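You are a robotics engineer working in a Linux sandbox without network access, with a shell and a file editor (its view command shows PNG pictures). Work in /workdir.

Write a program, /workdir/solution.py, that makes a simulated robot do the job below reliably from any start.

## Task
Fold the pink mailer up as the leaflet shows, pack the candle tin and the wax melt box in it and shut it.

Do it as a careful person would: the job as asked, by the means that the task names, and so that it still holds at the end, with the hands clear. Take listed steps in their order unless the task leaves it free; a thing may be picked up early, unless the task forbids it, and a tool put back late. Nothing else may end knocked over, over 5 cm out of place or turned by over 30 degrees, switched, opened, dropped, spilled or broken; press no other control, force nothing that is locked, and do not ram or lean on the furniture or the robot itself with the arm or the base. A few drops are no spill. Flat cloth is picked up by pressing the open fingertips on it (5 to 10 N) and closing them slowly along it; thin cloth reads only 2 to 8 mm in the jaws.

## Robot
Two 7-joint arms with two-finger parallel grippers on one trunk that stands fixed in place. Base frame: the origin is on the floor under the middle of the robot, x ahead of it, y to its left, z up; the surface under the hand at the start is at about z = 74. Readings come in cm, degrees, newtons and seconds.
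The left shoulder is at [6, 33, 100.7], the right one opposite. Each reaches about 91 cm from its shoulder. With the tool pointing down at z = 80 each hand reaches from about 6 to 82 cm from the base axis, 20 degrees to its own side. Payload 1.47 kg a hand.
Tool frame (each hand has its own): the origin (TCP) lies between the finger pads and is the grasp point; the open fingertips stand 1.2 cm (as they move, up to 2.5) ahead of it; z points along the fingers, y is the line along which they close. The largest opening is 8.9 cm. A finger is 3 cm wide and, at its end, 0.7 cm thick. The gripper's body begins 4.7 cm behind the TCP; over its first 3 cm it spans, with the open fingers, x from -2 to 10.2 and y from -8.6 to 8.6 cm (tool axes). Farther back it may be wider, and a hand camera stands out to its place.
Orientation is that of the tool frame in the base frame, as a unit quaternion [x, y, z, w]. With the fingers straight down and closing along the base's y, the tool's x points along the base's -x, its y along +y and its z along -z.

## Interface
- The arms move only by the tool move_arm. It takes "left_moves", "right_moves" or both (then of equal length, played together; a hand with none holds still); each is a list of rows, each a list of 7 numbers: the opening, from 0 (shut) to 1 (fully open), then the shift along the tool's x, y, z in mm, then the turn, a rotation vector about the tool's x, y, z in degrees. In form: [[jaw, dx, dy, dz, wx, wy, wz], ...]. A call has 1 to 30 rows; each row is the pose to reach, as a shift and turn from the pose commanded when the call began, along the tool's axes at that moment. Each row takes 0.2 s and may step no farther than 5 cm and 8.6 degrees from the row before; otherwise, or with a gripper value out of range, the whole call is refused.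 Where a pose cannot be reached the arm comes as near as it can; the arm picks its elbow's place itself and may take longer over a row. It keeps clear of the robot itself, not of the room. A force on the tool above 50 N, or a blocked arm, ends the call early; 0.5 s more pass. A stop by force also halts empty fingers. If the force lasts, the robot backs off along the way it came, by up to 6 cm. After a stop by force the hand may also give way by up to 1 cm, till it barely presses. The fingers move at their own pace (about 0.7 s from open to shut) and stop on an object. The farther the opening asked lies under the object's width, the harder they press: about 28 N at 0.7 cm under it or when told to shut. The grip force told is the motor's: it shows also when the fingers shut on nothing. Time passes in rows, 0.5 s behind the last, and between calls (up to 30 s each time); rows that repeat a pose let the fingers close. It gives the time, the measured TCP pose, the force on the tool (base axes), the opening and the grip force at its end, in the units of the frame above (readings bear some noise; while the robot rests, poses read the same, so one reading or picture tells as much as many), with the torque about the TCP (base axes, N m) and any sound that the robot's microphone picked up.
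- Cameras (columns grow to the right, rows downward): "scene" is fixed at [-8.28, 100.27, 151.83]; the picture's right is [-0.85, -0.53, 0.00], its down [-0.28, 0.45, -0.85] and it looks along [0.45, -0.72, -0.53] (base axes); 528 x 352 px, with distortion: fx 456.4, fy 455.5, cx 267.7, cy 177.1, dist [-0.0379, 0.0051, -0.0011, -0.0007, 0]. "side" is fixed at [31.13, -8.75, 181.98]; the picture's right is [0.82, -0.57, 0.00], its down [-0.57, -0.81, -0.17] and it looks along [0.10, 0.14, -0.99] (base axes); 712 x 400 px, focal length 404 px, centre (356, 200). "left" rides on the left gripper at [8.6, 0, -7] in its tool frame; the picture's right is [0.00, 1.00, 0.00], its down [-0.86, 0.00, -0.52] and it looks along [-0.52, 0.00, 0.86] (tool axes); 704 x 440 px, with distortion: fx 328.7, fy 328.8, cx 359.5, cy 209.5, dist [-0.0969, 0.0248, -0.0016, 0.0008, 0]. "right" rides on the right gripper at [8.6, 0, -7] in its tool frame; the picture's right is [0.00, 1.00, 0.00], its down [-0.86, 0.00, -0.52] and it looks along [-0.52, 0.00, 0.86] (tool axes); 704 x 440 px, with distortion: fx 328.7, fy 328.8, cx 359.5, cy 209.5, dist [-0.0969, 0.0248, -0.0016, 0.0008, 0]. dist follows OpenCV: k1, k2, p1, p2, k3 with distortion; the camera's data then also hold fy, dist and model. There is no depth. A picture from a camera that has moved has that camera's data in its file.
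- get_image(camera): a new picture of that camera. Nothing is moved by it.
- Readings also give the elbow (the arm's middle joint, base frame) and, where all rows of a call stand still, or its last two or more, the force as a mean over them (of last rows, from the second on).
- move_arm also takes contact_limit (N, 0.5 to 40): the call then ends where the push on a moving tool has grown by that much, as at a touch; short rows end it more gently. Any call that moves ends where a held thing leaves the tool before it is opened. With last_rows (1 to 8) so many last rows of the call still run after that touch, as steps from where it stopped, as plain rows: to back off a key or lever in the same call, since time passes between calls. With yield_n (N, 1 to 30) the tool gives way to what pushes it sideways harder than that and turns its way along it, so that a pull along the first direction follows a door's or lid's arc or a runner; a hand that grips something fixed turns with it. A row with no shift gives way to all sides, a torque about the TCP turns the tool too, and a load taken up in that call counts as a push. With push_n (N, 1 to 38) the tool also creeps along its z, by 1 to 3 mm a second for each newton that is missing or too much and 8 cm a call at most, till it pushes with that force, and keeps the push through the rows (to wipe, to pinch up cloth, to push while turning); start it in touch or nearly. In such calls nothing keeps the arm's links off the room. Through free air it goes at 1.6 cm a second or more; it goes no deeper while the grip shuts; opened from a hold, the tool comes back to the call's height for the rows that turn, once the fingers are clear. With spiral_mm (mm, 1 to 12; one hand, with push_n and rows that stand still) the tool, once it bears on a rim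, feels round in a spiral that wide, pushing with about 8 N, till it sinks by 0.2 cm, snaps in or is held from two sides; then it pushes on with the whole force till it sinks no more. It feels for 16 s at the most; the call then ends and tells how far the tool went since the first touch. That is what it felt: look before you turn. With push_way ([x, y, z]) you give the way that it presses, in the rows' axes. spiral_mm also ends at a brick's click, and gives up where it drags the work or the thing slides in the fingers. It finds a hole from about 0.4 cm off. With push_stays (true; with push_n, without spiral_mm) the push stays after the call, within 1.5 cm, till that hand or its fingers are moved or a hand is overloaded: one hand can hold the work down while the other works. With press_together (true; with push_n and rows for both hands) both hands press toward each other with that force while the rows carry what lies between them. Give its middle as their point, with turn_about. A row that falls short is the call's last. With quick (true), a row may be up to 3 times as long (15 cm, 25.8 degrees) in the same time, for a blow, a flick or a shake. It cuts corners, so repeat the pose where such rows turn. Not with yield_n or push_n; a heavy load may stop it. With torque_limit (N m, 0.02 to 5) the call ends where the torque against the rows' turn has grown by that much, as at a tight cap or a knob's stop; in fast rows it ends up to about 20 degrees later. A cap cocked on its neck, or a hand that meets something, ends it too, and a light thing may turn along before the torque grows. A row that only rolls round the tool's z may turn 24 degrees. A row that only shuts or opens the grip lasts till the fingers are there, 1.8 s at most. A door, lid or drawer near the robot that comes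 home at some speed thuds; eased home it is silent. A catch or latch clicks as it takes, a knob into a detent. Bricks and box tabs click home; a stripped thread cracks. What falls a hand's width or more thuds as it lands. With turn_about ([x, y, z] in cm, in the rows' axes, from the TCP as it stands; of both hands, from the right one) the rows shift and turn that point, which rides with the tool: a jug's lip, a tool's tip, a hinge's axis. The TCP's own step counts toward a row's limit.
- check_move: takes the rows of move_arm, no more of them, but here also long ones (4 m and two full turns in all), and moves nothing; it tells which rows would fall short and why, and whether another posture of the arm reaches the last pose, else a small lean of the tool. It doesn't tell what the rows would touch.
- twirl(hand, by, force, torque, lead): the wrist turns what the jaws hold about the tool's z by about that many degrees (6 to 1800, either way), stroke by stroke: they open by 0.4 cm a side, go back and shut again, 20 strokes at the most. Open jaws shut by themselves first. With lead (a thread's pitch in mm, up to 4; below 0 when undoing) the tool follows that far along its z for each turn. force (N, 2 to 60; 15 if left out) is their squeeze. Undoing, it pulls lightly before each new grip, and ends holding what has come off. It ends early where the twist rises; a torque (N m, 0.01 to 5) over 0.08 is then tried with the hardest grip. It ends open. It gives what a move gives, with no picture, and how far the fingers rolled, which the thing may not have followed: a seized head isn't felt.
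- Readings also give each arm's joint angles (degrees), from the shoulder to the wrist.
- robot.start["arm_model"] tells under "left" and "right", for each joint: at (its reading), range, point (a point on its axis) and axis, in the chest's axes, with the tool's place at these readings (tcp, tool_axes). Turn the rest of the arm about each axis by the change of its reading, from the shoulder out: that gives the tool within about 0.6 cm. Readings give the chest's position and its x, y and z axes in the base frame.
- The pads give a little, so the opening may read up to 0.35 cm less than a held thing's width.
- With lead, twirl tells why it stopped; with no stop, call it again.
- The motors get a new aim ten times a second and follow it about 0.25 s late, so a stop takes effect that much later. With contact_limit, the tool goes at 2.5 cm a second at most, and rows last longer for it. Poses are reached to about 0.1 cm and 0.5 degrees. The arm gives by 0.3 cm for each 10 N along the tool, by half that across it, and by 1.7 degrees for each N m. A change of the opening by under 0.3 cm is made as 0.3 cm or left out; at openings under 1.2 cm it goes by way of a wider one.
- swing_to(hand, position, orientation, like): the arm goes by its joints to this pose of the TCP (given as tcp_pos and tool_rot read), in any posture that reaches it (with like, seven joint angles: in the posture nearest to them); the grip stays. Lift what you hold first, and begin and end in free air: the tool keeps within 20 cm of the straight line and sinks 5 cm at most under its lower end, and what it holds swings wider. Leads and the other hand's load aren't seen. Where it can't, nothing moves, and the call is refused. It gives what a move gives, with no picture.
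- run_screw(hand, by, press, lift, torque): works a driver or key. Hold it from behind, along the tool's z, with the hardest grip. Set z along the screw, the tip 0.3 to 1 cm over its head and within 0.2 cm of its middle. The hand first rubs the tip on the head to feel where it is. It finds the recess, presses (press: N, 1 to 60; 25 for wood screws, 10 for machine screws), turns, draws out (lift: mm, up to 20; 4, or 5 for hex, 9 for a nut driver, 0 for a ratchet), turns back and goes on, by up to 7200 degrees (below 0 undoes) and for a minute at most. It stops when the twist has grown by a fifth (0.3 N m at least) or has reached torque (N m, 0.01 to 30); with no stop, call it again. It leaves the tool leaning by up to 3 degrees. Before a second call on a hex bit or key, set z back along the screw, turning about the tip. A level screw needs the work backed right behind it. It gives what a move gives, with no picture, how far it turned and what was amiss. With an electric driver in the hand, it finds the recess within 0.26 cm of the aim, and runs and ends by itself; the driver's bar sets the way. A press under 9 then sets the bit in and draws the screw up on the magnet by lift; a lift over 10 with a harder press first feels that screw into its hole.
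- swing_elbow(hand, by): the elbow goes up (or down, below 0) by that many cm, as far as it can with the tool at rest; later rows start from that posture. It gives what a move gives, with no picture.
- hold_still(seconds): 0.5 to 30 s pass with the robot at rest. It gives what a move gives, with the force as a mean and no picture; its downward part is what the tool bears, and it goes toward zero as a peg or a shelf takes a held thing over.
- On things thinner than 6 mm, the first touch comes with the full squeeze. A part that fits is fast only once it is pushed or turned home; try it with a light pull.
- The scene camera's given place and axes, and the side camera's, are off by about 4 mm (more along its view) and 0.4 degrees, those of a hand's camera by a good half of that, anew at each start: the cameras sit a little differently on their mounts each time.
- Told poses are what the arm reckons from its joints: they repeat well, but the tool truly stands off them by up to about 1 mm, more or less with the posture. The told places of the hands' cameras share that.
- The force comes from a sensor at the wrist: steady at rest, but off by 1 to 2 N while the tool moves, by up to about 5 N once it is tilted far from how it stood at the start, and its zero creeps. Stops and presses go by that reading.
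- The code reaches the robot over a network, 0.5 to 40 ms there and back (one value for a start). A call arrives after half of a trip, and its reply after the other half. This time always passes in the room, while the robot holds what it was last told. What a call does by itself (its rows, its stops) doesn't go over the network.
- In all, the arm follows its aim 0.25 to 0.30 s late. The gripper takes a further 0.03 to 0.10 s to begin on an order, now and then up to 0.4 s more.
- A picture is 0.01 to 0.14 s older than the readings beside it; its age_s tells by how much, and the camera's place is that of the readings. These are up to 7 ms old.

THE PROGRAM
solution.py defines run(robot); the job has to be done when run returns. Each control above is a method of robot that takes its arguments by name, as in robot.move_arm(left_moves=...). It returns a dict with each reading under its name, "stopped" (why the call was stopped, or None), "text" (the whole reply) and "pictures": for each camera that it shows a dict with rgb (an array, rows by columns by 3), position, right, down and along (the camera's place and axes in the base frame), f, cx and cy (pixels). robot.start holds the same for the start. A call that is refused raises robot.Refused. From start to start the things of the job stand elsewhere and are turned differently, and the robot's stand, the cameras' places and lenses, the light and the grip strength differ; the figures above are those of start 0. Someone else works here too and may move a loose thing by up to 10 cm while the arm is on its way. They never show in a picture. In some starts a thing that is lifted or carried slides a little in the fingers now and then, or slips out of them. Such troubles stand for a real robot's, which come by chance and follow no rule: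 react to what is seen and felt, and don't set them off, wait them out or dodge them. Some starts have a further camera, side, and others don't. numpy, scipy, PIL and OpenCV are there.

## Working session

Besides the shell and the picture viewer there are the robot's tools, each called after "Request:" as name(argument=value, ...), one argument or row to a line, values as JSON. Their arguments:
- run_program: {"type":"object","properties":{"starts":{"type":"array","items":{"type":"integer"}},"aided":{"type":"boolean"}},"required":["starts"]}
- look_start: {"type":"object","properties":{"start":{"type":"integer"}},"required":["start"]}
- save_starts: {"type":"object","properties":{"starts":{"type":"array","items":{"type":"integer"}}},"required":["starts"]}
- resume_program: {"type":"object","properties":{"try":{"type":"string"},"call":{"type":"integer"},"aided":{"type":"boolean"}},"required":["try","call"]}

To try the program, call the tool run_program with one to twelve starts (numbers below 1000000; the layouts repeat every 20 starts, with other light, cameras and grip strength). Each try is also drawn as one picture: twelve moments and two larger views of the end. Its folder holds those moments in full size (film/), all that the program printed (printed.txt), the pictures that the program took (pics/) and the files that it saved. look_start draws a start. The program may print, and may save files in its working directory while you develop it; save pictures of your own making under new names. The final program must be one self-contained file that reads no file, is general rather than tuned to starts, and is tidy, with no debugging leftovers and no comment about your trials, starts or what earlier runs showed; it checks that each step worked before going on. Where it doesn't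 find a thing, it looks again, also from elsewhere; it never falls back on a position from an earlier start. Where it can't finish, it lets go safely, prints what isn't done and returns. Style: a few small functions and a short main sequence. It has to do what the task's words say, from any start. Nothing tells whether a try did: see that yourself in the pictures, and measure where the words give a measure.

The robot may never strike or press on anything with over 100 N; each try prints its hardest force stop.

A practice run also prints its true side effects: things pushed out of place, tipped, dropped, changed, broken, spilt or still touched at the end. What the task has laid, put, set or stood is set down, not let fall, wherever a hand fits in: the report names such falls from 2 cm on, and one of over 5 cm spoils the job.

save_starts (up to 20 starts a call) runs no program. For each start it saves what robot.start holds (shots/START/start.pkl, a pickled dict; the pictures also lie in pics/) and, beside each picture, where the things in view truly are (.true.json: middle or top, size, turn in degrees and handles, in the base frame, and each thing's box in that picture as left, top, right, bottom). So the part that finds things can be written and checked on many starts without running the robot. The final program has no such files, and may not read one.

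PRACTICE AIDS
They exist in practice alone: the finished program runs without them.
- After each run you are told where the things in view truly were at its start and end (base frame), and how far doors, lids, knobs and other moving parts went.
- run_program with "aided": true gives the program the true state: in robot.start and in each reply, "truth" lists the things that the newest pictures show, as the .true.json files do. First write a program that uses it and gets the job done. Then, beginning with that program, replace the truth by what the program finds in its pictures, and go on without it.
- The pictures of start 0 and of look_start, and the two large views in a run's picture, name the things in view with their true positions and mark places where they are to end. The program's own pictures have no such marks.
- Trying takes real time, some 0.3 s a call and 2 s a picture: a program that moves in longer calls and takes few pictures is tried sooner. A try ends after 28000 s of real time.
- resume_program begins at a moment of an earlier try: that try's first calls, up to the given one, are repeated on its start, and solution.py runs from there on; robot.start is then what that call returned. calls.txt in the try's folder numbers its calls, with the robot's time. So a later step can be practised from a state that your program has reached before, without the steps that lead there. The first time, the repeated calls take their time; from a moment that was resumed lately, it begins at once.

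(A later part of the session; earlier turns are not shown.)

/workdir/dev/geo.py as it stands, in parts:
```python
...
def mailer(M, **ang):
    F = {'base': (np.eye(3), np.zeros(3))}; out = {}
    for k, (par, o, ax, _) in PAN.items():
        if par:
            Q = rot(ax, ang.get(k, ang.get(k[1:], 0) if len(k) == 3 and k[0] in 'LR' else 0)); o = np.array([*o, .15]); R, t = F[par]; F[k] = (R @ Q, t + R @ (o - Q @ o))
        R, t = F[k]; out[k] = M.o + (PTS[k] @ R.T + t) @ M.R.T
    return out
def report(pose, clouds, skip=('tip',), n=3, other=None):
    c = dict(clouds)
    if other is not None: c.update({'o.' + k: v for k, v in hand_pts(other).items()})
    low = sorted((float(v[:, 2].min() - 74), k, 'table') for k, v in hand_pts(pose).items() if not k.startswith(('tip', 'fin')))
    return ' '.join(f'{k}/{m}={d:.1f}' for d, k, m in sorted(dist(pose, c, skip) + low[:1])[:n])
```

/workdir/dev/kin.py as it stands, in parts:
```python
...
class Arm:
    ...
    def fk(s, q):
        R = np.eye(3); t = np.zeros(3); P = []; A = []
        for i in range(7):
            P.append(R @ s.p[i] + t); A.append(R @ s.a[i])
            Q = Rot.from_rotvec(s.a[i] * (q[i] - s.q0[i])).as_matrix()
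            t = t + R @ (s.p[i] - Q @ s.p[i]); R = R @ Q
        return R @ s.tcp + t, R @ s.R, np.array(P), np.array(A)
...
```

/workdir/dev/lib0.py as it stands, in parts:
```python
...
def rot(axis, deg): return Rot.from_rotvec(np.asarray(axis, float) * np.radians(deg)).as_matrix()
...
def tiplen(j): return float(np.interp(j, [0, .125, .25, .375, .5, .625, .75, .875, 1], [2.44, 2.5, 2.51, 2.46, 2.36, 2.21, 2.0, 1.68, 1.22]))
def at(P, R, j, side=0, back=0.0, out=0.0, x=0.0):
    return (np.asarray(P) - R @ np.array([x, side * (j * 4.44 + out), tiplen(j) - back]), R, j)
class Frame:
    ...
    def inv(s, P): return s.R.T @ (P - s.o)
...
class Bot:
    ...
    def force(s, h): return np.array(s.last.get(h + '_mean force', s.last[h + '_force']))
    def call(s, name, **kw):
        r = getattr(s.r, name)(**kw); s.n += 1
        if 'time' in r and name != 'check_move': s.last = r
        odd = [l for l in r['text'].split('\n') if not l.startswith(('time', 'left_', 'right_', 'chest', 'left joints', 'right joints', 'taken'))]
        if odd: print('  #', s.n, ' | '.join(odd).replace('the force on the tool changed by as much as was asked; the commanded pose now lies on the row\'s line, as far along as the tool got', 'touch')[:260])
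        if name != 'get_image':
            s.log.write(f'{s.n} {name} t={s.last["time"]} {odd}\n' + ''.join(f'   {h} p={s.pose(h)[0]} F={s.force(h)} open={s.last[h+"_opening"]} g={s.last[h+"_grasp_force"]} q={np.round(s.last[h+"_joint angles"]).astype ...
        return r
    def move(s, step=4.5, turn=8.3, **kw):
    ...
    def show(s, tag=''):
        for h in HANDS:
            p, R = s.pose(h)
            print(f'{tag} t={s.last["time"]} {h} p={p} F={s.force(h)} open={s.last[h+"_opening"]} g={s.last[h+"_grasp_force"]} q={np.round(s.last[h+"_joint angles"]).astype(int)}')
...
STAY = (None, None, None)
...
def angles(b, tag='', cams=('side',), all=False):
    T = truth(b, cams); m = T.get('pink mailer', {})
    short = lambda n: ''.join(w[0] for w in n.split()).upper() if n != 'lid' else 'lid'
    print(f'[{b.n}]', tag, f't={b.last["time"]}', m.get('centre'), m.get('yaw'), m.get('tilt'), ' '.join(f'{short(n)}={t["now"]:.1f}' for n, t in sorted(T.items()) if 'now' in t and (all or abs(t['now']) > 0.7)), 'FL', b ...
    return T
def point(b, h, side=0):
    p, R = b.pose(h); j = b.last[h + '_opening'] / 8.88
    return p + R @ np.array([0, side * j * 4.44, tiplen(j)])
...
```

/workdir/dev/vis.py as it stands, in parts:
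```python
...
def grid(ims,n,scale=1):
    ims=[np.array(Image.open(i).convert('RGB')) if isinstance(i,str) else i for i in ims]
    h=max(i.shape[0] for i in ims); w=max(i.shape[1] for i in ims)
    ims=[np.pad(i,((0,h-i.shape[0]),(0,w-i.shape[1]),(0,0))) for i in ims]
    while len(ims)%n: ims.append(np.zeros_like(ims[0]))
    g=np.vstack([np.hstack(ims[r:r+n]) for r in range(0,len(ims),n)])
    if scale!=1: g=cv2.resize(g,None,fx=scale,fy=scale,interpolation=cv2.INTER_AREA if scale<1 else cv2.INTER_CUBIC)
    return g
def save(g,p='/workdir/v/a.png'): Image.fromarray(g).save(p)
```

```bash
cd /workdir
cat > dev/lib1.py <<'EOF'
def turned(pose, P, axis, deg):
    Q = rot(axis, deg); return (P + Q @ (pose[0] - P), Q @ pose[1], pose[2])
def sub(M, u, v, yaw): p = M(u, v); return Frame(p[0], p[1], M.yaw + yaw)
def locate(b, tag='', cams=('scene',)):
    T = angles(b, tag, cams); m = T['pink mailer']; c = np.array(m['centre'][:2]); ys = []
    for n, t in T.items():
        if n.endswith('outer wall'): d = (np.array(t['pivot'][:2]) - c) * (1 if n[0] == 'l' else -1); ys.append(np.degrees(np.arctan2(d[1], d[0])) - 90)
    return Frame(*c, np.mean(ys + [m['yaw'] + 90]))
def press(b, h, P, R, d=0.9, high=6):
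    b.move(**{h: [at(P + high * Z, R, 0.0), at(P + 1.0 * Z, R, 0.0)]})
    b.move(**{h: at(P - 1.0 * Z, R, 0.0)}, contact_limit=5, step=0.25)
    p = b.cmd[h][0]; sh = np.array([6, 33 if h == 'left' else -33, 0]) - p * [1, 1, 0]
    b.move(**{h: [(p - d * Z + 0.4 * d * sh / np.linalg.norm(sh), None, None)] * 2}, step=0.5)
def wait(b, s): b.call('hold_still', seconds=s)
def prise(b, h, F, L, yaw, th0=0.0, top=45, dwell=3):
    """F: origin on the crease, +u from the flap toward its parent. yaw: local camera yaw (90 or 270)."""
    o = 1 if yaw % 360 == 90 else -1
    pad = -0.45 if th0 == 0 else 0.3
    tilt = -2.3 if th0 == 0 else 0.0
    s = L * np.sin(np.radians(th0)); C = np.array([pad + 0.6, 0, 0.3])
    def span(l):
        Q = rot(Y, l); a = Q @ X; c = C + Q @ [-0.6, 0, s] - [0, 0, 0.15]
        return a @ c + np.sqrt((a @ c) ** 2 - c @ c + L * L)
    def pose(l, d, extra):
        R = F.R @ T(yaw, l + tilt, 0); w = span(l)
        P = F(*(C + rot(Y, l) @ [-0.6 + extra / 2, 0, 0])) - d * Z
        return at(P, R, (w + extra) / 8.88, -o)
    b.move(**{h: [pose(0, -8, 0.6), pose(0, -0.7, 0.6)]})
    if not b.move(**{h: pose(0, 0.8, 0.6)}, contact_limit=5, step=0.2): print('no touch')
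    z = pose(0, 0, 0.6)[0][2] - b.cmd[h][0][2]
    b.move(**{h: [pose(0, z + 0.4, 0.6), pose(0, z + 0.8, 0.6)] + [pose(0, z + 0.8, -0.3)] * 3 + [pose(l, z + 0.8, -0.3) for l in (3, 6, 10, 15, 21, 27, 33, 39, top)] + [STAY] * int(dwell * 5)})
    back = top - 0.42 * (top + th0) - 3
    b.move(**{h: [pose(l, z + 0.8, -0.3) for l in np.linspace(top, back, 5)[1:]] + [pose(back, z + 0.3, 0.5), pose(back, z - 0.3, 1.4), pose(back, z - 0.5, 1.4), pose(back, -6, 1.4), pose(0, -9, 1.4)]})
    return z
def seize(b, h, F, L, yaw, th0, lean=-15, s=3.2):
    o = 1 if yaw % 360 == 90 else -1; R = F.R @ T(yaw, lean, 0)
    def pose(th, extra=0.0, up=0.0):
        a = np.radians(th); m = np.radians(90 + lean - th)
        E = F(-L * np.cos(a) - 0.15 * np.sin(a), 0, 0.15 + L * np.sin(a) - 0.15 * np.cos(a) + up)
        w = s * np.tan(m) + 0.3 / np.cos(m) if m > 0.01 else 0.0
        return at(E, R, (w + 2 * extra) / 8.88, o, back=s, out=-extra)
    b.move(**{h: [pose(th0, 1.5, 7), pose(th0, 1.5), pose(th0, 0.4)] + [pose(a, 0, -0.2) for a in np.linspace(th0, 90 + lean, 7)] + [STAY] * 2})
EOF
cat > dev/e1.py <<'EOF'
def run(robot):
    b = Bot(robot); M = locate(b, 'start')
    prise(b, 'left', sub(M, -5.65, 4, 0), 6.85, 90); M = locate(b, 'front')
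    prise(b, 'left', sub(M, 23.51, 0, 180), 6.24, 270); M = locate(b, 'tuck1'); angles(b, '', ('left',))
    prise(b, 'left', sub(M, 23.51, 0, 180), 6.24, 270, 20); M = locate(b, 'tuck2'); angles(b, '', ('left',))
    seize(b, 'left', sub(M, 23.51, 0, 180), 6.24, 270, 36); M = locate(b, 'seized'); angles(b, '', ('left',)); b.show()
EOF
cat dev/lib0.py dev/lib1.py dev/e1.py > solution.py
```

```text
(no output)
```

Request:
run_program(
  starts=[9],
  aided=true,
)

```text
start 9: the program ran to its end; ended at 42 s after 21 calls; force stops 0; side effects: none; picture: runs/021_start9/film.png
truly, at the start (base frame, cm): pink mailer middle [39.6, 17.5, 74.1], turned -87.0 degrees; candle tin middle [43.9, -16.3, 75.3], turned 21.0 degrees; pink mailer inside top [40.0, 17.5, 74.3], turned -87.0 degrees; wax melt box middle [65.0, -4.6, 75.0], turned -135.0 degrees; pink mailer right inner wall middle [40.7, -2.8, 74.1], turned to 0.0 degrees (shut 90.0, open 0.0); pink mailer left outer wall middle [38.9, 30.2, 74.1], turned to -0.0 degrees (shut 90.0, open 0.0); pink mailer right wall top middle [40.5, 0.9, 74.1], turned to 0.0 degrees (shut 90.0, open 0.0); pink mailer left wall top middle [38.7, 34.0, 74.1], turned to 0.0 degrees (shut 90.0, open 0.0); red pillar candle middle [35.9, -34.0, 77.5], turned 90.0 degrees; pink mailer left front ear middle [30.0, 28.5, 74.1], turned to -0.0 degrees (shut 90.0, open 0.0); pink mailer left back ear middle [47.9, 29.5, 74.1], turned to 0.0 degrees (shut 90.0, open 0.0); pink mailer front wall middle [30.5, 17.0, 74.1], turned to 0.0 degrees (shut 90.0, open 0.0); pink mailer back wall middle [48.7, 18.0, 74.1], turned to -0.0 degrees (shut 90.0, open 0.0); pink mailer left inner wall middle [38.5, 37.7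, 74.1], turned to 0.0 degrees (shut 90.0, open 0.0); pink mailer right outer wall middle [40.3, 4.7, 74.1], turned to -0.0 degrees (shut 90.0, open 0.0); pink mailer right back ear middle [49.2, 6.5, 74.1], turned to 0.0 degrees (shut 90.0, open 0.0)
truly, at the end (base frame, cm): pink mailer middle [40.7, 17.6, 74.2], turned -87.0 degrees; candle tin middle [43.9, -16.3, 75.3], turned 21.0 degrees; pink mailer inside top [41.1, 17.6, 74.3], turned -87.0 degrees; wax melt box middle [65.0, -4.6, 75.0], turned -135.0 degrees; pink mailer tuck flap middle [67.3, 19.2, 74.2], turned to -0.0 degrees (shut 90.0, open 0.0); pink mailer lid middle [58.8, 18.6, 74.2], turned to 0.0 degrees (shut 90.0, open 0.0); pink mailer right lid wing middle [59.4, 7.9, 74.2], turned to 0.1 degrees (shut 90.0, open 0.0); pink mailer left lid wing middle [58.1, 29.4, 74.2], turned to 0.1 degrees (shut 90.0, open 0.0); pink mailer back wall middle [49.8, 18.1, 74.2], turned to -0.0 degrees (shut 90.0, open 0.0); leaflet middle [83.4, 17.1, 87.3], turned -93.0 degrees; pink mailer right back ear middle [50.4, 6.6, 74.2], turned to 0.0 degrees (shut 90.0, open 0.0); pink mailer left back ear middle [49.0, 29.6, 74.2], turned to 0.0 degrees (shut 90.0, open 0.0); pink mailer right outer wall middle [41.5, 4.8, 74.2], turned to 0.0 degrees (shut 90.0, open 0.0); pink mailer left outer wall middle [40.0, 30.4, 74.2], turned to 0.0 degrees (shut 90.0, open 0.0); pink mailer right wall top middle [41.7, 1.0, 74.2], turned to -0.0 degrees (shut 90.0, open 0.0); pink mailer left wall top middle [39.8, 34.1, 74.2], turned to -0.0 degrees (shut 90.0, open 0.0)
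truly, parts that move: pink mailer right inner wall turns from 90 (shut) to 0 (open) degrees: 0 at the start, 0 to 0 on the way, -0 at the end; pink mailer left outer wall turns from 90 (shut) to 0 (open) degrees: -0 at the start, -0 to 0.1 on the way, 0 at the end; pink mailer right wall top turns from 90 (shut) to 0 (open) degrees: 0 at the start, 0 to 0 on the way, -0 at the end; pink mailer left wall top turns from 90 (shut) to 0 (open) degrees: 0 at the start, 0 to 0 on the way, -0 at the end; pink mailer left front ear turns from 90 (shut) to 0 (open) degrees: -0 at the start, -0 to -0 on the way, 0 at the end; pink mailer left back ear turns from 90 (shut) to 0 (open) degrees: 0 at the start, 0 to 0 on the way, 0 at the end; pink mailer front wall turns from 90 (shut) to 0 (open) degrees: 0 at the start, 0 to 43.5 on the way, 20.9 at the end; pink mailer back wall turns from 90 (shut) to 0 (open) degrees: -0 at the start, -0.1 to -0 on the way, -0 at the end
[1] start t=0.0 [39.6, 17.5, 74.1] -87.0 0  FL [0. 0. 0.] FR [0. 0. 0.]
  # 3 stopped in row 7 (left hand): touch
[6] front t=14.9 [39.6, 17.5, 74.2] -87.0 0 FW=20.9 FL [-0.5  0.1  0.1] FR [-0.3 -0.6 -0.2]
  # 8 stopped in row 7 (left hand): touch
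  # 9 stopped in row 10 (left hand): the held thing left the tool; the commanded pose is now the measured one
[11] tuck1 t=26.4 [40.1, 17.5, 74.2] -87.0 0  FL [-0.1  0.2 -0.1] FR [0.2 0.2 0.2]
[12]  t=26.4 [40.1, 17.5, 74.2] -87.0 0  FL [-0.1  0.2 -0.1] FR [0.2 0.2 0.2]
  # 14 stopped in row 7 (left hand): touch
[17] tuck2 t=38.9 [40.9, 17.6, 74.2] -87.0 0  FL [ 0.2  0.3 -0.1] FR [ 0.3 -0.1  0. ]
[18]  t=38.9 [40.9, 17.6, 74.2] -87.0 0  FL [ 0.2  0.3 -0.1] FR [ 0.3 -0.1  0. ]
[20] seized t=42.4 [40.7, 17.6, 74.2] -87.0 0  FL [-0.04 -0.04  0.16] FR [ 0.16 -0.01  0.19]
[21]  t=42.4 [40.7, 17.6, 74.2] -87.0 0  FL [-0.04 -0.04  0.16] FR [ 0.16 -0.01  0.19]
 t=42.4 left p=[65.9  19.05 79.16] F=[-0.04 -0.04  0.16] open=0.0 g=22.3 q=[ 21  54 -16  65  16  78 -82]
 t=42.4 right p=[ 43.99 -14.27 105.32] F=[ 0.16 -0.01  0.19] open=8.9 g=0.0 q=[  83  -18  -50  114  -14   78 -142]
```

```bash
cd /workdir && grep -v "right p" runs/021_start9/log.txt | cut -c1-170 | head -24; python3 -c "
import sys,glob; sys.path.insert(0,'dev')
from vis import *
f=sorted(glob.glob('runs/021_start9/film/*.png')); print(f)
print(Image.open(f[0]).size)
f=sorted(glob.glob('runs/021_start9/pics/*left.png'))
save(grid([np.array(Image.open(f[0]).convert('RGB'))[::-1,::-1]],1,1.3))"
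```

```text
2 move_arm t=3.5 []
   left p=[30.06 20.96 76.79] F=[-0.1  0.1  0.2] open=7.1 g=0.1 q=[ 37 -12 -13 171 -11  20 -52]
3 move_arm t=5.5 ["stopped in row 7 (left hand): the force on the tool changed by as much as was asked; the commanded pose now lies on the row's line, as far along as the
   left p=[30.14 20.95 76.04] F=[0.6 0.9 2.3] open=6.91 g=0.1 q=[ 37 -10 -13 171 -11  17 -52]
4 move_arm t=11.9 []
   left p=[32.52 21.06 78.17] F=[-5.58 -0.2  21.91] open=6.37 g=14.7 q=[ 35  20 -20 130  19  74 -86]
5 move_arm t=14.9 []
   left p=[29.86 21.04 84.72] F=[-0.5  0.1  0.1] open=7.68 g=0.2 q=[ 37 -33 -12 168 -11  42 -51]
7 move_arm t=17.9 []
   left p=[66.47 18.84 76.79] F=[ 0.   0.1 -0.3] open=6.4 g=0.0 q=[ 25  46 -16  85  15  54 -83]
8 move_arm t=19.7 ["stopped in row 7 (left hand): the force on the tool changed by as much as was asked; the commanded pose now lies on the row's line, as far along as th
   left p=[66.52 18.82 76.19] F=[-0.9  0.   1.3] open=6.4 g=0.0 q=[ 25  47 -16  85  15  53 -83]
9 move_arm t=22.9 ['stopped in row 10 (left hand): the held thing left the tool; the commanded pose is now the measured one']
   left p=[65.73 18.81 76.98] F=[0.7 0.  1.4] open=5.47 g=0.1 q=[ 32  37 -18 108  14  22 -81]
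10 move_arm t=26.4 []
   left p=[66.39 18.87 84.92] F=[-0.1  0.2 -0.1] open=7.17 g=0.0 q=[ 27  39 -19  83  14  62 -82]
13 move_arm t=27.7 []
   left p=[66.31 18.84 77.04] F=[0.2 0.3 0.5] open=6.75 g=0.1 q=[ 26  44 -16  89  15  50 -83]
14 move_arm t=29.6 ["stopped in row 7 (left hand): the force on the tool changed by as much as was asked; the commanded pose now lies on the row's line, as far along as t
   left p=[66.28 18.84 76.24] F=[-0.5  0.2  0.9] open=6.75 g=0.0 q=[ 26  45 -16  89  15  49 -83]
15 move_arm t=36.0 []
   left p=[63.42 18.72 77.56] F=[-0.45 -0.73  2.97] open=5.25 g=0.0 q=[ 46  40 -26 130  17 -27 -74]
16 move_arm t=38.9 []
   left p=[66.28 18.86 85.04] F=[ 0.2  0.3 -0.1] open=7.39 g=0.0 q=[ 27  37 -18  87  12  58 -81]
['runs/021_start9/film/00_0s.png', 'runs/021_start9/film/01_0s.png', 'runs/021_start9/film/02_5s.png', 'runs/021_start9/film/03_12s.png', 'runs/021_start9/film/04_15s.png', 'runs/021_start9/film/05_23s.png', 'runs/021_start9/film/06_23s.png', 'runs/021_start9/film/07_26s.png', 'runs/021_start9/film/08_36s.png', 'runs/021_start9/film/09_39s.png', 'runs/021_start9/film/10_42s.png', 'runs/021_start9/film/11_42s.png']
(640, 400)
```

View /workdir/v/a.png

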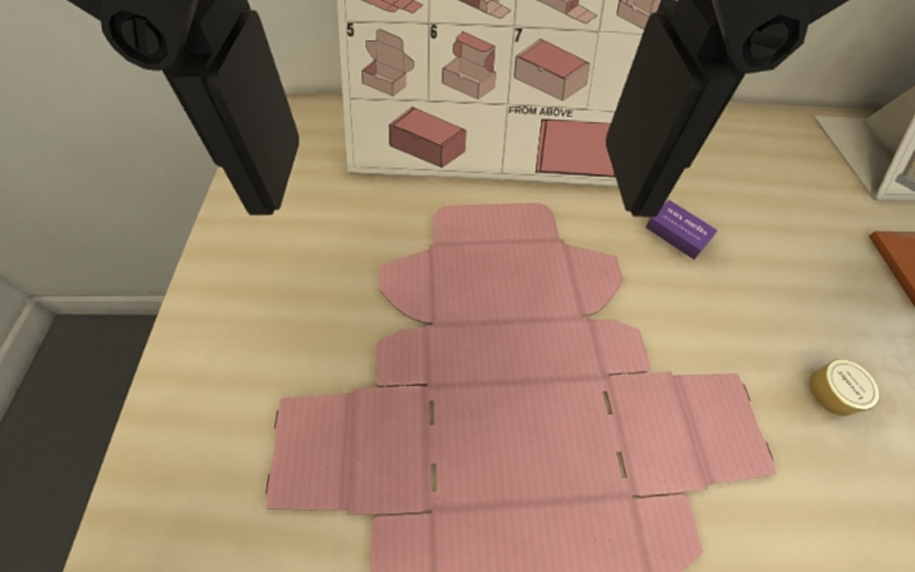

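```bash
cd /workdir && python3 -c "
import sys,glob; sys.path.insert(0,'dev')
from kin import *; from lib0 import *
a=Arm('left')
for q,p,o in (([35,20,-20,130,19,74,-86],[32.52,21.06,78.17],6.37),([32,37,-18,108,14,22,-81],[65.73,18.81,76.98],5.47),([46,40,-26,130,17,-27,-74],[63.42,18.72,77.56],5.25)):
    t,R,P,A=a.fk(np.radians(q)); print(t,R[:,2],np.degrees(np.arccos(-R[2,2])),[np.array(p)+R@[0,s*(o/2+.6),tiplen(o/8.88)] for s in (1,-1)])
from vis import *
save(grid(['runs/021_start9/film/05_23s.png','runs/021_start9/film/08_36s.png'],2,1))
"
```

```text
[32.21 20.82 78.09] [-0.67 -0.04 -0.74] 42.49020824764514 [array([28.35, 20.85, 79.21]), array([33.92, 21.1 , 74.1 ])]
[65.78 18.37 76.81] [ 0.27  0.01 -0.96] 15.802169848753628 [array([63.13, 18.69, 73.94]), array([69.54, 18.97, 75.75])]
[63.61 19.09 77.6 ] [ 0.71  0.04 -0.7 ] 45.39459742016896 [array([62.76, 18.73, 73.68]), array([67.28, 18.9 , 78.28])]
```

View /workdir/v/a.png

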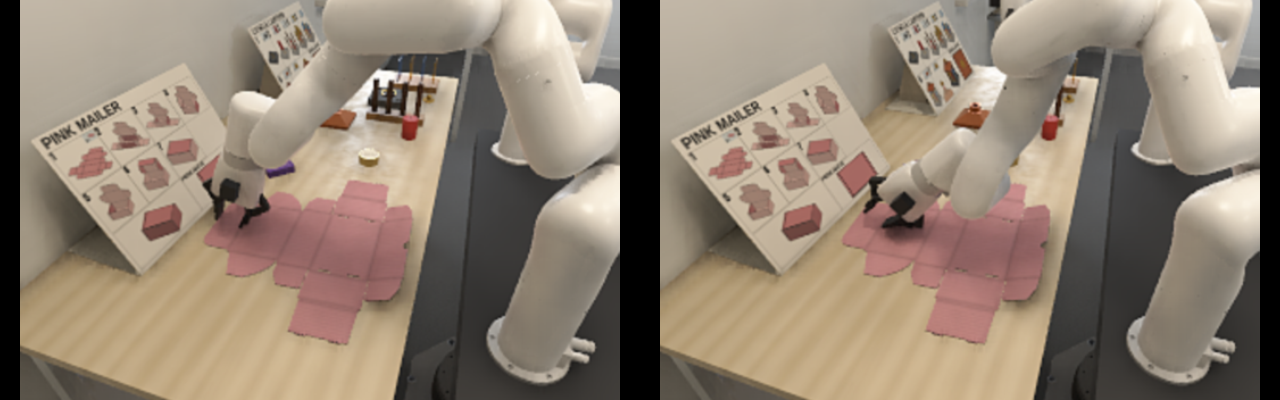

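```bash
cd /workdir && cat > dev/e1.py <<'EOF'
def run(robot):
    b = Bot(robot); M = Frame(39.6, 17.5, 3); h = 'left'; F = sub(M, 23.51, 0, 180); L = 6.24; yaw = 270; o = -1
    def st(tag, pic=False):
        if pic: angles(b, tag, ('left',))
        print('    ', tag, 'outer', F.inv(point(b, h, o)), 'inner', F.inv(point(b, h, -o)), 'F', F.R.T @ b.force(h), 'Mo', (F.R.T @ b.last[h + '_moment'])[1].round(2), 'open', b.last[h + '_opening'], 'g', b.last[h + '_grasp_force'], 'rot', np.degrees(Rot.from_matrix(b.pose(h)[1] @ b.cmd[h][1].T).as_rotvec())[1].round(2))
    C = np.array([0.15, 0, 0.3]); w = L - 0.45
    def pose(l, d, extra):
        R = F.R @ T(yaw, l - 2.3, 0)
        P = F(*(C + rot(Y, l) @ [-0.6 + extra / 2, 0, 0])) - d * Z
        return at(P, R, (w + extra) / 8.88, -o)
    z = pose(0, 0, 0.6)[0][2] - b.cmd[h][0][2]; print(z); st('touch', True)
    b.move(left=[pose(0, z + 0.4, 0.6)] * 2); st('p.4')
    b.move(left=[pose(0, z + 0.8, 0.6)] * 2); st('p.8', True)
    b.move(left=[pose(0, z + 0.8, -0.3)] * 3); st('sq', True)
    for l in (4, 8, 14, 22):
        b.move(left=[pose(l, z + 0.8, -0.3)] * 2); st(f'{l}', l in (8, 22))
EOF
cat dev/lib0.py dev/lib1.py dev/e1.py > solution.py
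```

```text
(no output)
```

Request:
resume_program(
  try="021_start9",
  call=8,
  aided=true,
)

```text
start 9: the program ran to its end; ended at 28 s after 12 calls; force stops 0; side effects: mailer lid is still touched; mailer flap is still touched; picture: runs/022_start9/film.png
truly, at the start (base frame, cm): pink mailer middle [39.6, 17.5, 74.1], turned -87.0 degrees; candle tin middle [43.9, -16.3, 75.3], turned 21.0 degrees; pink mailer inside top [40.0, 17.5, 74.3], turned -87.0 degrees; wax melt box middle [65.0, -4.6, 75.0], turned -135.0 degrees; pink mailer right inner wall middle [40.7, -2.8, 74.1], turned to 0.0 degrees (shut 90.0, open 0.0); pink mailer left outer wall middle [38.9, 30.2, 74.1], turned to -0.0 degrees (shut 90.0, open 0.0); pink mailer right wall top middle [40.5, 0.9, 74.1], turned to 0.0 degrees (shut 90.0, open 0.0); pink mailer left wall top middle [38.7, 34.0, 74.1], turned to 0.0 degrees (shut 90.0, open 0.0); red pillar candle middle [35.9, -34.0, 77.5], turned 90.0 degrees; pink mailer left front ear middle [30.0, 28.5, 74.1], turned to -0.0 degrees (shut 90.0, open 0.0); pink mailer left back ear middle [47.9, 29.5, 74.1], turned to 0.0 degrees (shut 90.0, open 0.0); pink mailer front wall middle [30.5, 17.0, 74.1], turned to 0.0 degrees (shut 90.0, open 0.0); pink mailer back wall middle [48.7, 18.0, 74.1], turned to -0.0 degrees (shut 90.0, open 0.0); pink mailer left inner wall middle [38.5, 37.7, 74.1], turned to 0.0 degrees (shut 90.0, open 0.0); pink mailer right outer wall middle [40.3, 4.7, 74.1], turned to -0.0 degrees (shut 90.0, open 0.0); pink mailer right back ear middle [49.2, 6.5, 74.1], turned to 0.0 degrees (shut 90.0, open 0.0)
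truly, at the end (base frame, cm): pink mailer middle [40.1, 17.5, 74.1], turned -87.0 degrees; candle tin middle [43.9, -16.3, 75.3], turned 21.0 degrees; pink mailer inside top [40.5, 17.5, 74.3], turned -87.0 degrees; wax melt box middle [65.0, -4.6, 75.0], turned -135.0 degrees; pink mailer tuck flap middle [66.7, 19.0, 74.2], turned to 0.1 degrees (shut 90.0, open 0.0); pink mailer lid middle [58.1, 18.5, 74.2], turned to 0.0 degrees (shut 90.0, open 0.0); pink mailer right lid wing middle [58.7, 7.7, 74.2], turned to 0.1 degrees (shut 90.0, open 0.0); pink mailer left lid wing middle [57.5, 29.2, 74.2], turned to 0.1 degrees (shut 90.0, open 0.0); pink mailer back wall middle [49.2, 18.0, 74.2], turned to -0.0 degrees (shut 90.0, open 0.0); leaflet middle [83.4, 17.1, 87.3], turned -93.0 degrees; pink mailer right back ear middle [49.7, 6.5, 74.2], turned to 0.0 degrees (shut 90.0, open 0.0); pink mailer left back ear middle [48.4, 29.5, 74.2], turned to 0.0 degrees (shut 90.0, open 0.0); pink mailer right outer wall middle [40.8, 4.7, 74.2], turned to 0.0 degrees (shut 90.0, open 0.0); pink mailer left outer wall middle [39.4, 30.3, 74.2], turned to 0.0 degrees (shut 90.0, open 0.0); pink mailer right wall top middle [41.0, 0.9, 74.2], turned to -0.0 degrees (shut 90.0, open 0.0); pink mailer left wall top middle [39.2, 34.0, 74.2], turned to -0.0 degrees (shut 90.0, open 0.0)
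truly, parts that move: pink mailer right inner wall turns from 90 (shut) to 0 (open) degrees: 0 at the start, 0 to 0 on the way, -0 at the end; pink mailer left outer wall turns from 90 (shut) to 0 (open) degrees: -0 at the start, -0 to 0.1 on the way, 0 at the end; pink mailer right wall top turns from 90 (shut) to 0 (open) degrees: 0 at the start, 0 to 0 on the way, -0 at the end; pink mailer left wall top turns from 90 (shut) to 0 (open) degrees: 0 at the start, 0 to 0 on the way, -0 at the end; pink mailer left front ear turns from 90 (shut) to 0 (open) degrees: -0 at the start, -0 to -0 on the way, 0 at the end; pink mailer left back ear turns from 90 (shut) to 0 (open) degrees: 0 at the start, 0 to 0 on the way, 0 at the end; pink mailer front wall turns from 90 (shut) to 0 (open) degrees: 0 at the start, 0 to 43.5 on the way, 20.9 at the end; pink mailer back wall turns from 90 (shut) to 0 (open) degrees: -0 at the start, -0.1 to -0 on the way, -0 at the end
0.04120764299996438
[1] touch t=19.7 [39.6, 17.5, 74.2] -87.0 0  FL [-0.9  0.   1.3] FR [0.  0.2 0.1]
     touch outer [-6.56  0.09 -0.01] inner [-0.17  0.09  0.27] F [ 0.9  -0.05  1.3 ] Mo 0.02 open 6.4 g 0.1 rot 0.0
     p.4 outer [-6.64  0.09 -0.01] inner [-0.22  0.09  0.22] F [0.93 0.55 5.4 ] Mo -0.21 open 6.43 g 1.6 rot -0.27
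[4] p.8 t=21.8 [39.6, 17.5, 74.2] -87.0 0  FL [-3.3  0.3 11.6] FR [0.  0.2 0.2]
     p.8 outer [-6.75  0.09 -0.02] inner [-0.23  0.09  0.21] F [ 3.28 -0.47 11.6 ] Mo -0.33 open 6.53 g 3.8 rot -0.27
[6] sq t=23.6 [39.7, 17.5, 74.2] -87.0 0  FL [-0.71 -0.84 10.41] FR [-0.05  0.24  0.09]
     sq outer [-6.43  0.11  0.02] inner [-0.73  0.11  0.24] F [ 0.75  0.8  10.41] Mo -0.29 open 5.7 g 6.7 rot -0.12
     4 outer [-6.44  0.12  0.44] inner [-0.74  0.12  0.26] F [-0.57  0.63  9.3 ] Mo -0.31 open 5.7 g 7.0 rot -0.17
[9] 8 t=25.7 [39.7, 17.5, 74.2] -87.0 0 TF=7.6 FL [ 0.3 -0.6  9.1] FR [0.  0.3 0.1]
     8 outer [-6.36  0.1   0.85] inner [-0.76  0.11  0.28] F [-0.27  0.61  9.1 ] Mo -0.37 open 5.63 g 6.9 rot -0.07
  # 10 stopped in row 2 (left hand): the held thing left the tool; the commanded pose is now the measured one
     14 outer [-5.92  0.09  1.35] inner [-0.59  0.09  0.25] F [-0.01 -0.1   2.4 ] Mo -0.03 open 5.44 g 0.1 rot 0.0
[12] 22 t=28.1 [40.1, 17.5, 74.2] -87.0 0  FL [-2.5  0.1  4.4] FR [0.3 0.1 0. ]
     22 outer [-5.59  0.09  1.74] inner [-0.41  0.1  -0.1 ] F [ 2.49 -0.23  4.4 ] Mo -0.1 open 5.5 g 0.9 rot 0.22
```

```bash
cd /workdir
python3 - <<'EOF'
s=open('dev/lib1.py').read()
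a=s.index("def press("); c=s.index("def wait(")
s=s[:a]+'''def bear(b, h, force, reach=1.5):
    """Lower until touch, then press with force. Returns (touch pose, offset of the pressing command)."""
    if not b.move(**{h: (b.cmd[h][0] - reach * Z, None, None)}, contact_limit=5, step=0.2): print('no touch')
    p = b.cmd[h][0]; f0 = b.force(h)[2]
    b.move(**{h: [(p - 0.6 * Z, None, None)] * 3})
    f = b.force(h); k = np.clip((f[2] - f0) / 0.6, 10, 30); d = 0.6 + (force - f[2]) / k
    side = np.array([f[0], f[1], 0]) / max(f[2], 5) * force / 16
    return p, -d * Z + side * min(1, 0.5 / (np.linalg.norm(side) + 1e-9))
def press(b, h, P, R, force=15, high=6):
    b.move(**{h: [at(P + high * Z, R, 0.0), at(P + 0.8 * Z, R, 0.0)]})
    p, d = bear(b, h, force, 2.0)
    b.move(**{h: [(p + d, None, None)] * 3}); print('press', h, b.force(h))
'''+s[c:]
a=s.index("    b.move(**{h: [pose(0, -8, 0.6)"); c=s.index("def seize(")
s=s[:a]+'''    b.move(**{h: [pose(0, 8 * Z, 0.6), pose(0, 0.7 * Z, 0.6)]})
    p, d = bear(b, h, 22); z = (p - pose(0, 0 * Z, 0.6)[0]) * Z; d = d + z; sq = -0.6
    b.move(**{h: [pose(0, d, 0.6)] * 2 + [pose(0, d, sq)] * 3 + [pose(l, d, sq) for l in (3, 6, 10, 15, 21, 27, 33, 39, top)] + [STAY] * int(dwell * 5)})
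    print('prised', d, b.force(h), b.last[h + '_opening'], b.last[h + '_grasp_force'])
    back = top - 0.42 * (top + th0) - 3
    b.move(**{h: [pose(l, d, sq) for l in np.linspace(top, back, 5)[1:]] + [pose(back, (d + z) / 2, 0.3), pose(back, z + 0.3 * Z, 1.4), pose(back, z + 0.5 * Z, 1.4), pose(back, 6 * Z, 1.4), pose(0, 9 * Z, 1.4)]})
'''+s[c:]
s=s.replace("[-0.6 + extra / 2, 0, 0])) - d * Z","[-0.6 + extra / 2, 0, 0])) + d").replace("pad = -0.45 if","pad = -0.3 if").replace("tilt = -2.3 if","tilt = -3.0 if")
open('dev/lib1.py','w').write(s)
s=open('dev/lib0.py').read()
s=s.replace('''[:260])''','''.replace("the commanded pose is now the measured one", "")[:200])''')
open('dev/lib0.py','w').write(s)
EOF
cat > dev/e1.py <<'EOF'
def run(robot):
    b = Bot(robot); M = locate(b, 'start')
    prise(b, 'left', sub(M, 23.51, 0, 180), 6.24, 270); M = locate(b, 'tuck1', ('scene', 'left'))
    prise(b, 'left', sub(M, 23.51, 0, 180), 6.24, 270, 20); M = locate(b, 'tuck2', ('scene', 'left'))
    seize(b, 'left', sub(M, 23.51, 0, 180), 6.24, 270, 36); M = locate(b, 'seized', ('scene', 'left')); b.show()
EOF
cat dev/lib0.py dev/lib1.py dev/e1.py > solution.py
```

```text
(no output)
```

Request:
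resume_program(
  try="021_start9",
  call=5,
  aided=true,
)

```text
start 9: the program ran to its end; ended at 45 s after 18 calls; force stops 0; side effects: none; picture: runs/023_start9/film.png
truly, at the start (base frame, cm): pink mailer middle [39.6, 17.5, 74.1], turned -87.0 degrees; candle tin middle [43.9, -16.3, 75.3], turned 21.0 degrees; pink mailer inside top [40.0, 17.5, 74.3], turned -87.0 degrees; wax melt box middle [65.0, -4.6, 75.0], turned -135.0 degrees; pink mailer right inner wall middle [40.7, -2.8, 74.1], turned to 0.0 degrees (shut 90.0, open 0.0); pink mailer left outer wall middle [38.9, 30.2, 74.1], turned to -0.0 degrees (shut 90.0, open 0.0); pink mailer right wall top middle [40.5, 0.9, 74.1], turned to 0.0 degrees (shut 90.0, open 0.0); pink mailer left wall top middle [38.7, 34.0, 74.1], turned to 0.0 degrees (shut 90.0, open 0.0); red pillar candle middle [35.9, -34.0, 77.5], turned 90.0 degrees; pink mailer left front ear middle [30.0, 28.5, 74.1], turned to -0.0 degrees (shut 90.0, open 0.0); pink mailer left back ear middle [47.9, 29.5, 74.1], turned to 0.0 degrees (shut 90.0, open 0.0); pink mailer front wall middle [30.5, 17.0, 74.1], turned to 0.0 degrees (shut 90.0, open 0.0); pink mailer back wall middle [48.7, 18.0, 74.1], turned to -0.0 degrees (shut 90.0, open 0.0); pink mailer left inner wall middle [38.5, 37.7, 74.1], turned to 0.0 degrees (shut 90.0, open 0.0); pink mailer right outer wall middle [40.3, 4.7, 74.1], turned to -0.0 degrees (shut 90.0, open 0.0); pink mailer right back ear middle [49.2, 6.5, 74.1], turned to 0.0 degrees (shut 90.0, open 0.0)
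truly, at the end (base frame, cm): pink mailer middle [41.2, 17.4, 74.2], turned -87.0 degrees; candle tin middle [43.9, -16.3, 75.3], turned 21.0 degrees; pink mailer inside top [41.6, 17.4, 74.3], turned -87.0 degrees; wax melt box middle [65.0, -4.6, 75.0], turned -135.0 degrees; pink mailer tuck flap middle [67.8, 18.8, 74.2], turned to -0.0 degrees (shut 90.0, open 0.0); pink mailer lid middle [59.3, 18.4, 74.2], turned to 0.0 degrees (shut 90.0, open 0.0); pink mailer right lid wing middle [59.8, 7.6, 74.2], turned to 0.2 degrees (shut 90.0, open 0.0); pink mailer left lid wing middle [58.7, 29.1, 74.2], turned to 0.2 degrees (shut 90.0, open 0.0); leaflet middle [83.4, 17.1, 87.3], turned -93.0 degrees; pink mailer back wall middle [50.3, 17.9, 74.2], turned to -0.0 degrees (shut 90.0, open 0.0); pink mailer right back ear middle [50.8, 6.4, 74.2], turned to 0.2 degrees (shut 90.0, open 0.0); pink mailer left back ear middle [49.6, 29.4, 74.2], turned to 0.1 degrees (shut 90.0, open 0.0); pink mailer right outer wall middle [41.9, 4.6, 74.2], turned to 0.0 degrees (shut 90.0, open 0.0); pink mailer left outer wall middle [40.6, 30.2, 74.2], turned to -0.0 degrees (shut 90.0, open 0.0); pink mailer right wall top middle [42.1, 0.9, 74.2], turned to 0.0 degrees (shut 90.0, open 0.0); pink mailer left wall top middle [40.4, 34.0, 74.2], turned to 0.0 degrees (shut 90.0, open 0.0)
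truly, parts that move: pink mailer right inner wall turns from 90 (shut) to 0 (open) degrees: 0 at the start, 0 to 0 on the way, -0 at the end; pink mailer left outer wall turns from 90 (shut) to 0 (open) degrees: -0 at the start, -0 to 0.1 on the way, -0 at the end; pink mailer right wall top turns from 90 (shut) to 0 (open) degrees: 0 at the start, 0 to 0 on the way, 0 at the end; pink mailer left wall top turns from 90 (shut) to 0 (open) degrees: 0 at the start, 0 to 0 on the way, 0 at the end; pink mailer left front ear turns from 90 (shut) to 0 (open) degrees: -0 at the start, -0 to -0 on the way, 0 at the end; pink mailer left back ear turns from 90 (shut) to 0 (open) degrees: 0 at the start, 0 to 0.1 on the way, 0.1 at the end; pink mailer front wall turns from 90 (shut) to 0 (open) degrees: 0 at the start, 0 to 43.5 on the way, 20.9 at the end; pink mailer back wall turns from 90 (shut) to 0 (open) degrees: -0 at the start, -0.1 to -0 on the way, -0 at the end
[1] start t=14.9 [39.6, 17.5, 74.2] -87.0 0 FW=20.9 FL [-0.5  0.1  0.1] FR [-0.3 -0.6 -0.2]
  # 3 stopped in row 7 (left hand): touch
  # 5 stopped in row 12 (left hand): the held thing left the tool; 
prised [-0.12 -0.08 -1.83] [-0.7  0.9  1.5] 5.28 0.0
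[8] tuck1 t=27.4 [40.4, 17.4, 74.2] -87.0 0  FL [-0.3 -0.3  0. ] FR [ 0.3 -0.4  0.1]
  # 10 stopped in row 7 (left hand): touch
prised [-0.47  0.18 -1.87] [1.12 0.32 6.39] 5.06 0.0
[15] tuck2 t=41.3 [41.3, 17.4, 74.2] -87.0 0  FL [-0.3  0.1 -0.3] FR [0.2 0.  0.1]
[18] seized t=44.8 [41.2, 17.4, 74.2] -87.0 0  FL [-0.18  0.09  0.02] FR [ 0.19 -0.09  0.35]
 t=44.8 left p=[66.31 18.62 79.19] F=[-0.18  0.09  0.02] open=0.0 g=22.6 q=[ 21  55 -15  63  16  78 -82]
 t=44.8 right p=[ 44.01 -14.28 105.33] F=[ 0.19 -0.09  0.35] open=8.9 g=0.0 q=[  83  -18  -50  114  -14   78 -142]
```

```bash
cd /workdir && grep -v "right p" runs/023_start9/log.txt | cut -c1-150 | sed -n 3,8p; cat > dev/e1.py <<'EOF'
def run(robot):
    b = Bot(robot); M = Frame(39.6, 17.5, 3); h = 'left'; F = sub(M, 23.51, 0, 180); L = 6.24; yaw = 270; o = -1
    def st(tag, pic=False):
        if pic: angles(b, tag, ('left',))
        print('    ', tag, 'outer', F.inv(point(b, h, o)), 'inner', F.inv(point(b, h, -o)), 'F', F.R.T @ b.force(h), 'Mo', (F.R.T @ b.last[h + '_moment'])[1].round(2), 'open', b.last[h + '_opening'], 'g', b.last[h + '_grasp_force'], 'rot', np.degrees(Rot.from_matrix(b.pose(h)[1] @ b.cmd[h][1].T).as_rotvec())[1].round(2))
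    C = np.array([0.3, 0, 0.3]); w = L - 0.3
    def pose(l, d, extra):
        R = F.R @ T(yaw, l - 3, 0)
        P = F(*(C + rot(Y, l) @ [-0.6 + extra / 2, 0, 0])) - d * Z + [-.12, -.08, 0]
        return at(P, R, (w + extra) / 8.88, -o)
    z = pose(0, 0, 0.6)[0][2] - b.cmd[h][0][2]; print(z); st('touch', True)
    b.move(left=[pose(0, 1.83, 0.6)] * 3); st('p', True)
    b.move(left=[pose(0, 1.83, -0.6)] * 3); st('sq', True)
    for l in (3, 6, 9, 12, 16, 22):
        b.move(left=[pose(l, 1.83, -0.6)] * 2); st(f'{l}', True)
EOF
cat dev/lib0.py dev/lib1.py dev/e1.py > solution.py
```

```text
3 move_arm t=19.9 ["stopped in row 7 (left hand): the force on the tool changed by as much as was asked; the commanded pose now lies on the row's line
   left p=[66.47 18.78 76.17] F=[-0.3 -0.3  0.6] open=6.53 g=0.0 q=[ 25  47 -16  85  15  53 -83]
4 move_arm t=21.1 []
   left p=[66.63 18.78 76.08] F=[-0.67 -0.45  7.55] open=6.66 g=2.3 q=[ 25  47 -16  84  16  54 -83]
5 move_arm t=24.0 ['stopped in row 12 (left hand): the held thing left the tool; the commanded pose is now the measured one']
   left p=[65.08 18.82 76.37] F=[-0.7  0.9  1.5] open=5.28 g=0.0 q=[ 33  36 -19 112  14  16 -80]
```

Request:
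resume_program(
  try="023_start9",
  call=8,
  aided=true,
)

```text
start 9: the program ran to its end; ended at 30 s after 17 calls; force stops 0; side effects: mailer lid is still touched; mailer flap is still touched; picture: runs/024_start9/film.png
truly, at the start (base frame, cm): pink mailer middle [39.6, 17.5, 74.1], turned -87.0 degrees; candle tin middle [43.9, -16.3, 75.3], turned 21.0 degrees; pink mailer inside top [40.0, 17.5, 74.3], turned -87.0 degrees; wax melt box middle [65.0, -4.6, 75.0], turned -135.0 degrees; pink mailer right inner wall middle [40.7, -2.8, 74.1], turned to 0.0 degrees (shut 90.0, open 0.0); pink mailer left outer wall middle [38.9, 30.2, 74.1], turned to -0.0 degrees (shut 90.0, open 0.0); pink mailer right wall top middle [40.5, 0.9, 74.1], turned to 0.0 degrees (shut 90.0, open 0.0); pink mailer left wall top middle [38.7, 34.0, 74.1], turned to 0.0 degrees (shut 90.0, open 0.0); red pillar candle middle [35.9, -34.0, 77.5], turned 90.0 degrees; pink mailer left front ear middle [30.0, 28.5, 74.1], turned to -0.0 degrees (shut 90.0, open 0.0); pink mailer left back ear middle [47.9, 29.5, 74.1], turned to 0.0 degrees (shut 90.0, open 0.0); pink mailer front wall middle [30.5, 17.0, 74.1], turned to 0.0 degrees (shut 90.0, open 0.0); pink mailer back wall middle [48.7, 18.0, 74.1], turned to -0.0 degrees (shut 90.0, open 0.0); pink mailer left inner wall middle [38.5, 37.7, 74.1], turned to 0.0 degrees (shut 90.0, open 0.0); pink mailer right outer wall middle [40.3, 4.7, 74.1], turned to -0.0 degrees (shut 90.0, open 0.0); pink mailer right back ear middle [49.2, 6.5, 74.1], turned to 0.0 degrees (shut 90.0, open 0.0)
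truly, at the end (base frame, cm): pink mailer middle [39.8, 17.4, 74.2], turned -87.0 degrees; candle tin middle [43.9, -16.3, 75.3], turned 21.0 degrees; pink mailer inside top [40.2, 17.4, 74.3], turned -87.0 degrees; wax melt box middle [65.0, -4.6, 75.0], turned -135.0 degrees; pink mailer tuck flap middle [66.2, 18.9, 75.2], turned to 19.5 degrees (shut 90.0, open 0.0); pink mailer lid middle [57.8, 18.4, 74.1], turned to -0.0 degrees (shut 90.0, open 0.0); pink mailer right lid wing middle [58.4, 7.7, 74.1], turned to 0.1 degrees (shut 90.0, open 0.0); pink mailer left lid wing middle [57.2, 29.2, 74.2], turned to 0.2 degrees (shut 90.0, open 0.0); pink mailer back wall middle [48.9, 17.9, 74.2], turned to -0.0 degrees (shut 90.0, open 0.0); leaflet middle [83.4, 17.1, 87.3], turned -93.0 degrees; pink mailer right back ear middle [49.4, 6.4, 74.2], turned to 0.0 degrees (shut 90.0, open 0.0); pink mailer left back ear middle [48.1, 29.4, 74.2], turned to 0.0 degrees (shut 90.0, open 0.0); pink mailer right outer wall middle [40.6, 4.6, 74.2], turned to 0.0 degrees (shut 90.0, open 0.0); pink mailer left outer wall middle [39.1, 30.2, 74.2], turned to 0.0 degrees (shut 90.0, open 0.0); pink mailer right wall top middle [40.8, 0.8, 74.2], turned to -0.0 degrees (shut 90.0, open 0.0); pink mailer left wall top middle [38.9, 34.0, 74.2], turned to 0.0 degrees (shut 90.0, open 0.0)
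truly, parts that move: pink mailer right inner wall turns from 90 (shut) to 0 (open) degrees: 0 at the start, 0 to 0 on the way, -0 at the end; pink mailer left outer wall turns from 90 (shut) to 0 (open) degrees: -0 at the start, -0 to 0.1 on the way, 0 at the end; pink mailer right wall top turns from 90 (shut) to 0 (open) degrees: 0 at the start, 0 to 0 on the way, -0 at the end; pink mailer left wall top turns from 90 (shut) to 0 (open) degrees: 0 at the start, 0 to 0 on the way, 0 at the end; pink mailer left front ear turns from 90 (shut) to 0 (open) degrees: -0 at the start, -0 to -0 on the way, 0 at the end; pink mailer left back ear turns from 90 (shut) to 0 (open) degrees: 0 at the start, 0 to 0 on the way, 0 at the end; pink mailer front wall turns from 90 (shut) to 0 (open) degrees: 0 at the start, 0 to 43.5 on the way, 20.9 at the end; pink mailer back wall turns from 90 (shut) to 0 (open) degrees: -0 at the start, -0.1 to -0 on the way, -0 at the end
-0.011207917967610115
[1] touch t=19.9 [39.6, 17.5, 74.2] -87.0 0  FL [-0.3 -0.3  0.6] FR [-0.1  0.1  0.2]
     touch outer [-6.56  0.15 -0.01] inner [-0.03  0.13  0.29] F [0.32 0.28 0.6 ] Mo 0.07 open 6.53 g 0.1 rot 0.0
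[3] p t=21.7 [39.7, 17.4, 74.2] -87.0 0  FL [-4.16  0.52 23.14] FR [0.07 0.05 0.16]
     p outer [-7.    0.13 -0.17] inner [-0.13  0.13  0.2 ] F [ 4.13 -0.74 23.14] Mo -0.53 open 6.88 g 9.4 rot 0.07
[5] sq t=23.0 [39.8, 17.4, 74.2] -87.0 0  FL [-3.23  0.46 23.58] FR [0.11 0.07 0.12]
     sq outer [-6.59  0.13 -0.02] inner [-0.9   0.14  0.23] F [ 3.2  -0.63 23.58] Mo -0.05 open 5.7 g 9.4 rot -0.49
[7] 3 t=24.0 [39.8, 17.4, 74.2] -87.0 0 TF=1.1 FL [ 0.9 -0.2 20.4] FR [ 0.  -0.1  0.1]
     3 outer [-6.53  0.14  0.13] inner [-0.77  0.15  0.17] F [-0.89  0.25 20.4 ] Mo -0.7 open 5.76 g 11.8 rot 0.48
[9] 6 t=25.7 [39.8, 17.4, 74.2] -87.0 0 TF=4.2 FL [ 1.  -0.2 21. ] FR [ 0.1 -0.2  0.1]
     6 outer [-6.53  0.16  0.48] inner [-0.8   0.17  0.23] F [-0.99  0.25 21.  ] Mo -0.71 open 5.73 g 12.7 rot 0.49
[11] 9 t=26.7 [39.8, 17.4, 74.2] -87.0 0 TF=6.7 FL [ 0.8 -0.1 20.6] FR [ 0.1 -0.1  0.1]
     9 outer [-6.51  0.15  0.76] inner [-0.8   0.16  0.24] F [-0.79  0.14 20.6 ] Mo -0.73 open 5.73 g 13.5 rot 0.8
[13] 12 t=27.8 [39.8, 17.4, 74.2] -87.0 0 TF=9.8 FL [ 0.9 -0.2 19.7] FR [ 0.  -0.1  0. ]
     12 outer [-6.46  0.13  1.11] inner [-0.76  0.14  0.26] F [-0.89  0.25 19.7 ] Mo -0.71 open 5.76 g 12.8 rot 0.56
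[15] 16 t=28.8 [39.8, 17.4, 74.2] -87.0 0 TF=13.6 FL [ 1.3  0.  19.6] FR [ 0.2 -0.3 -0.1]
     16 outer [-6.38  0.16  1.5 ] inner [-0.73  0.18  0.25] F [-1.3   0.07 19.6 ] Mo -0.69 open 5.79 g 15.0 rot 0.48
[17] 22 t=29.9 [39.8, 17.4, 74.2] -87.0 0 TF=19.5 FL [-0.5  0.1 19.5] FR [0.2 0.1 0. ]
     22 outer [-6.19  0.16  2.15] inner [-0.7   0.17  0.32] F [ 0.49 -0.13 19.5 ] Mo -0.66 open 5.79 g 15.6 rot 0.52
```

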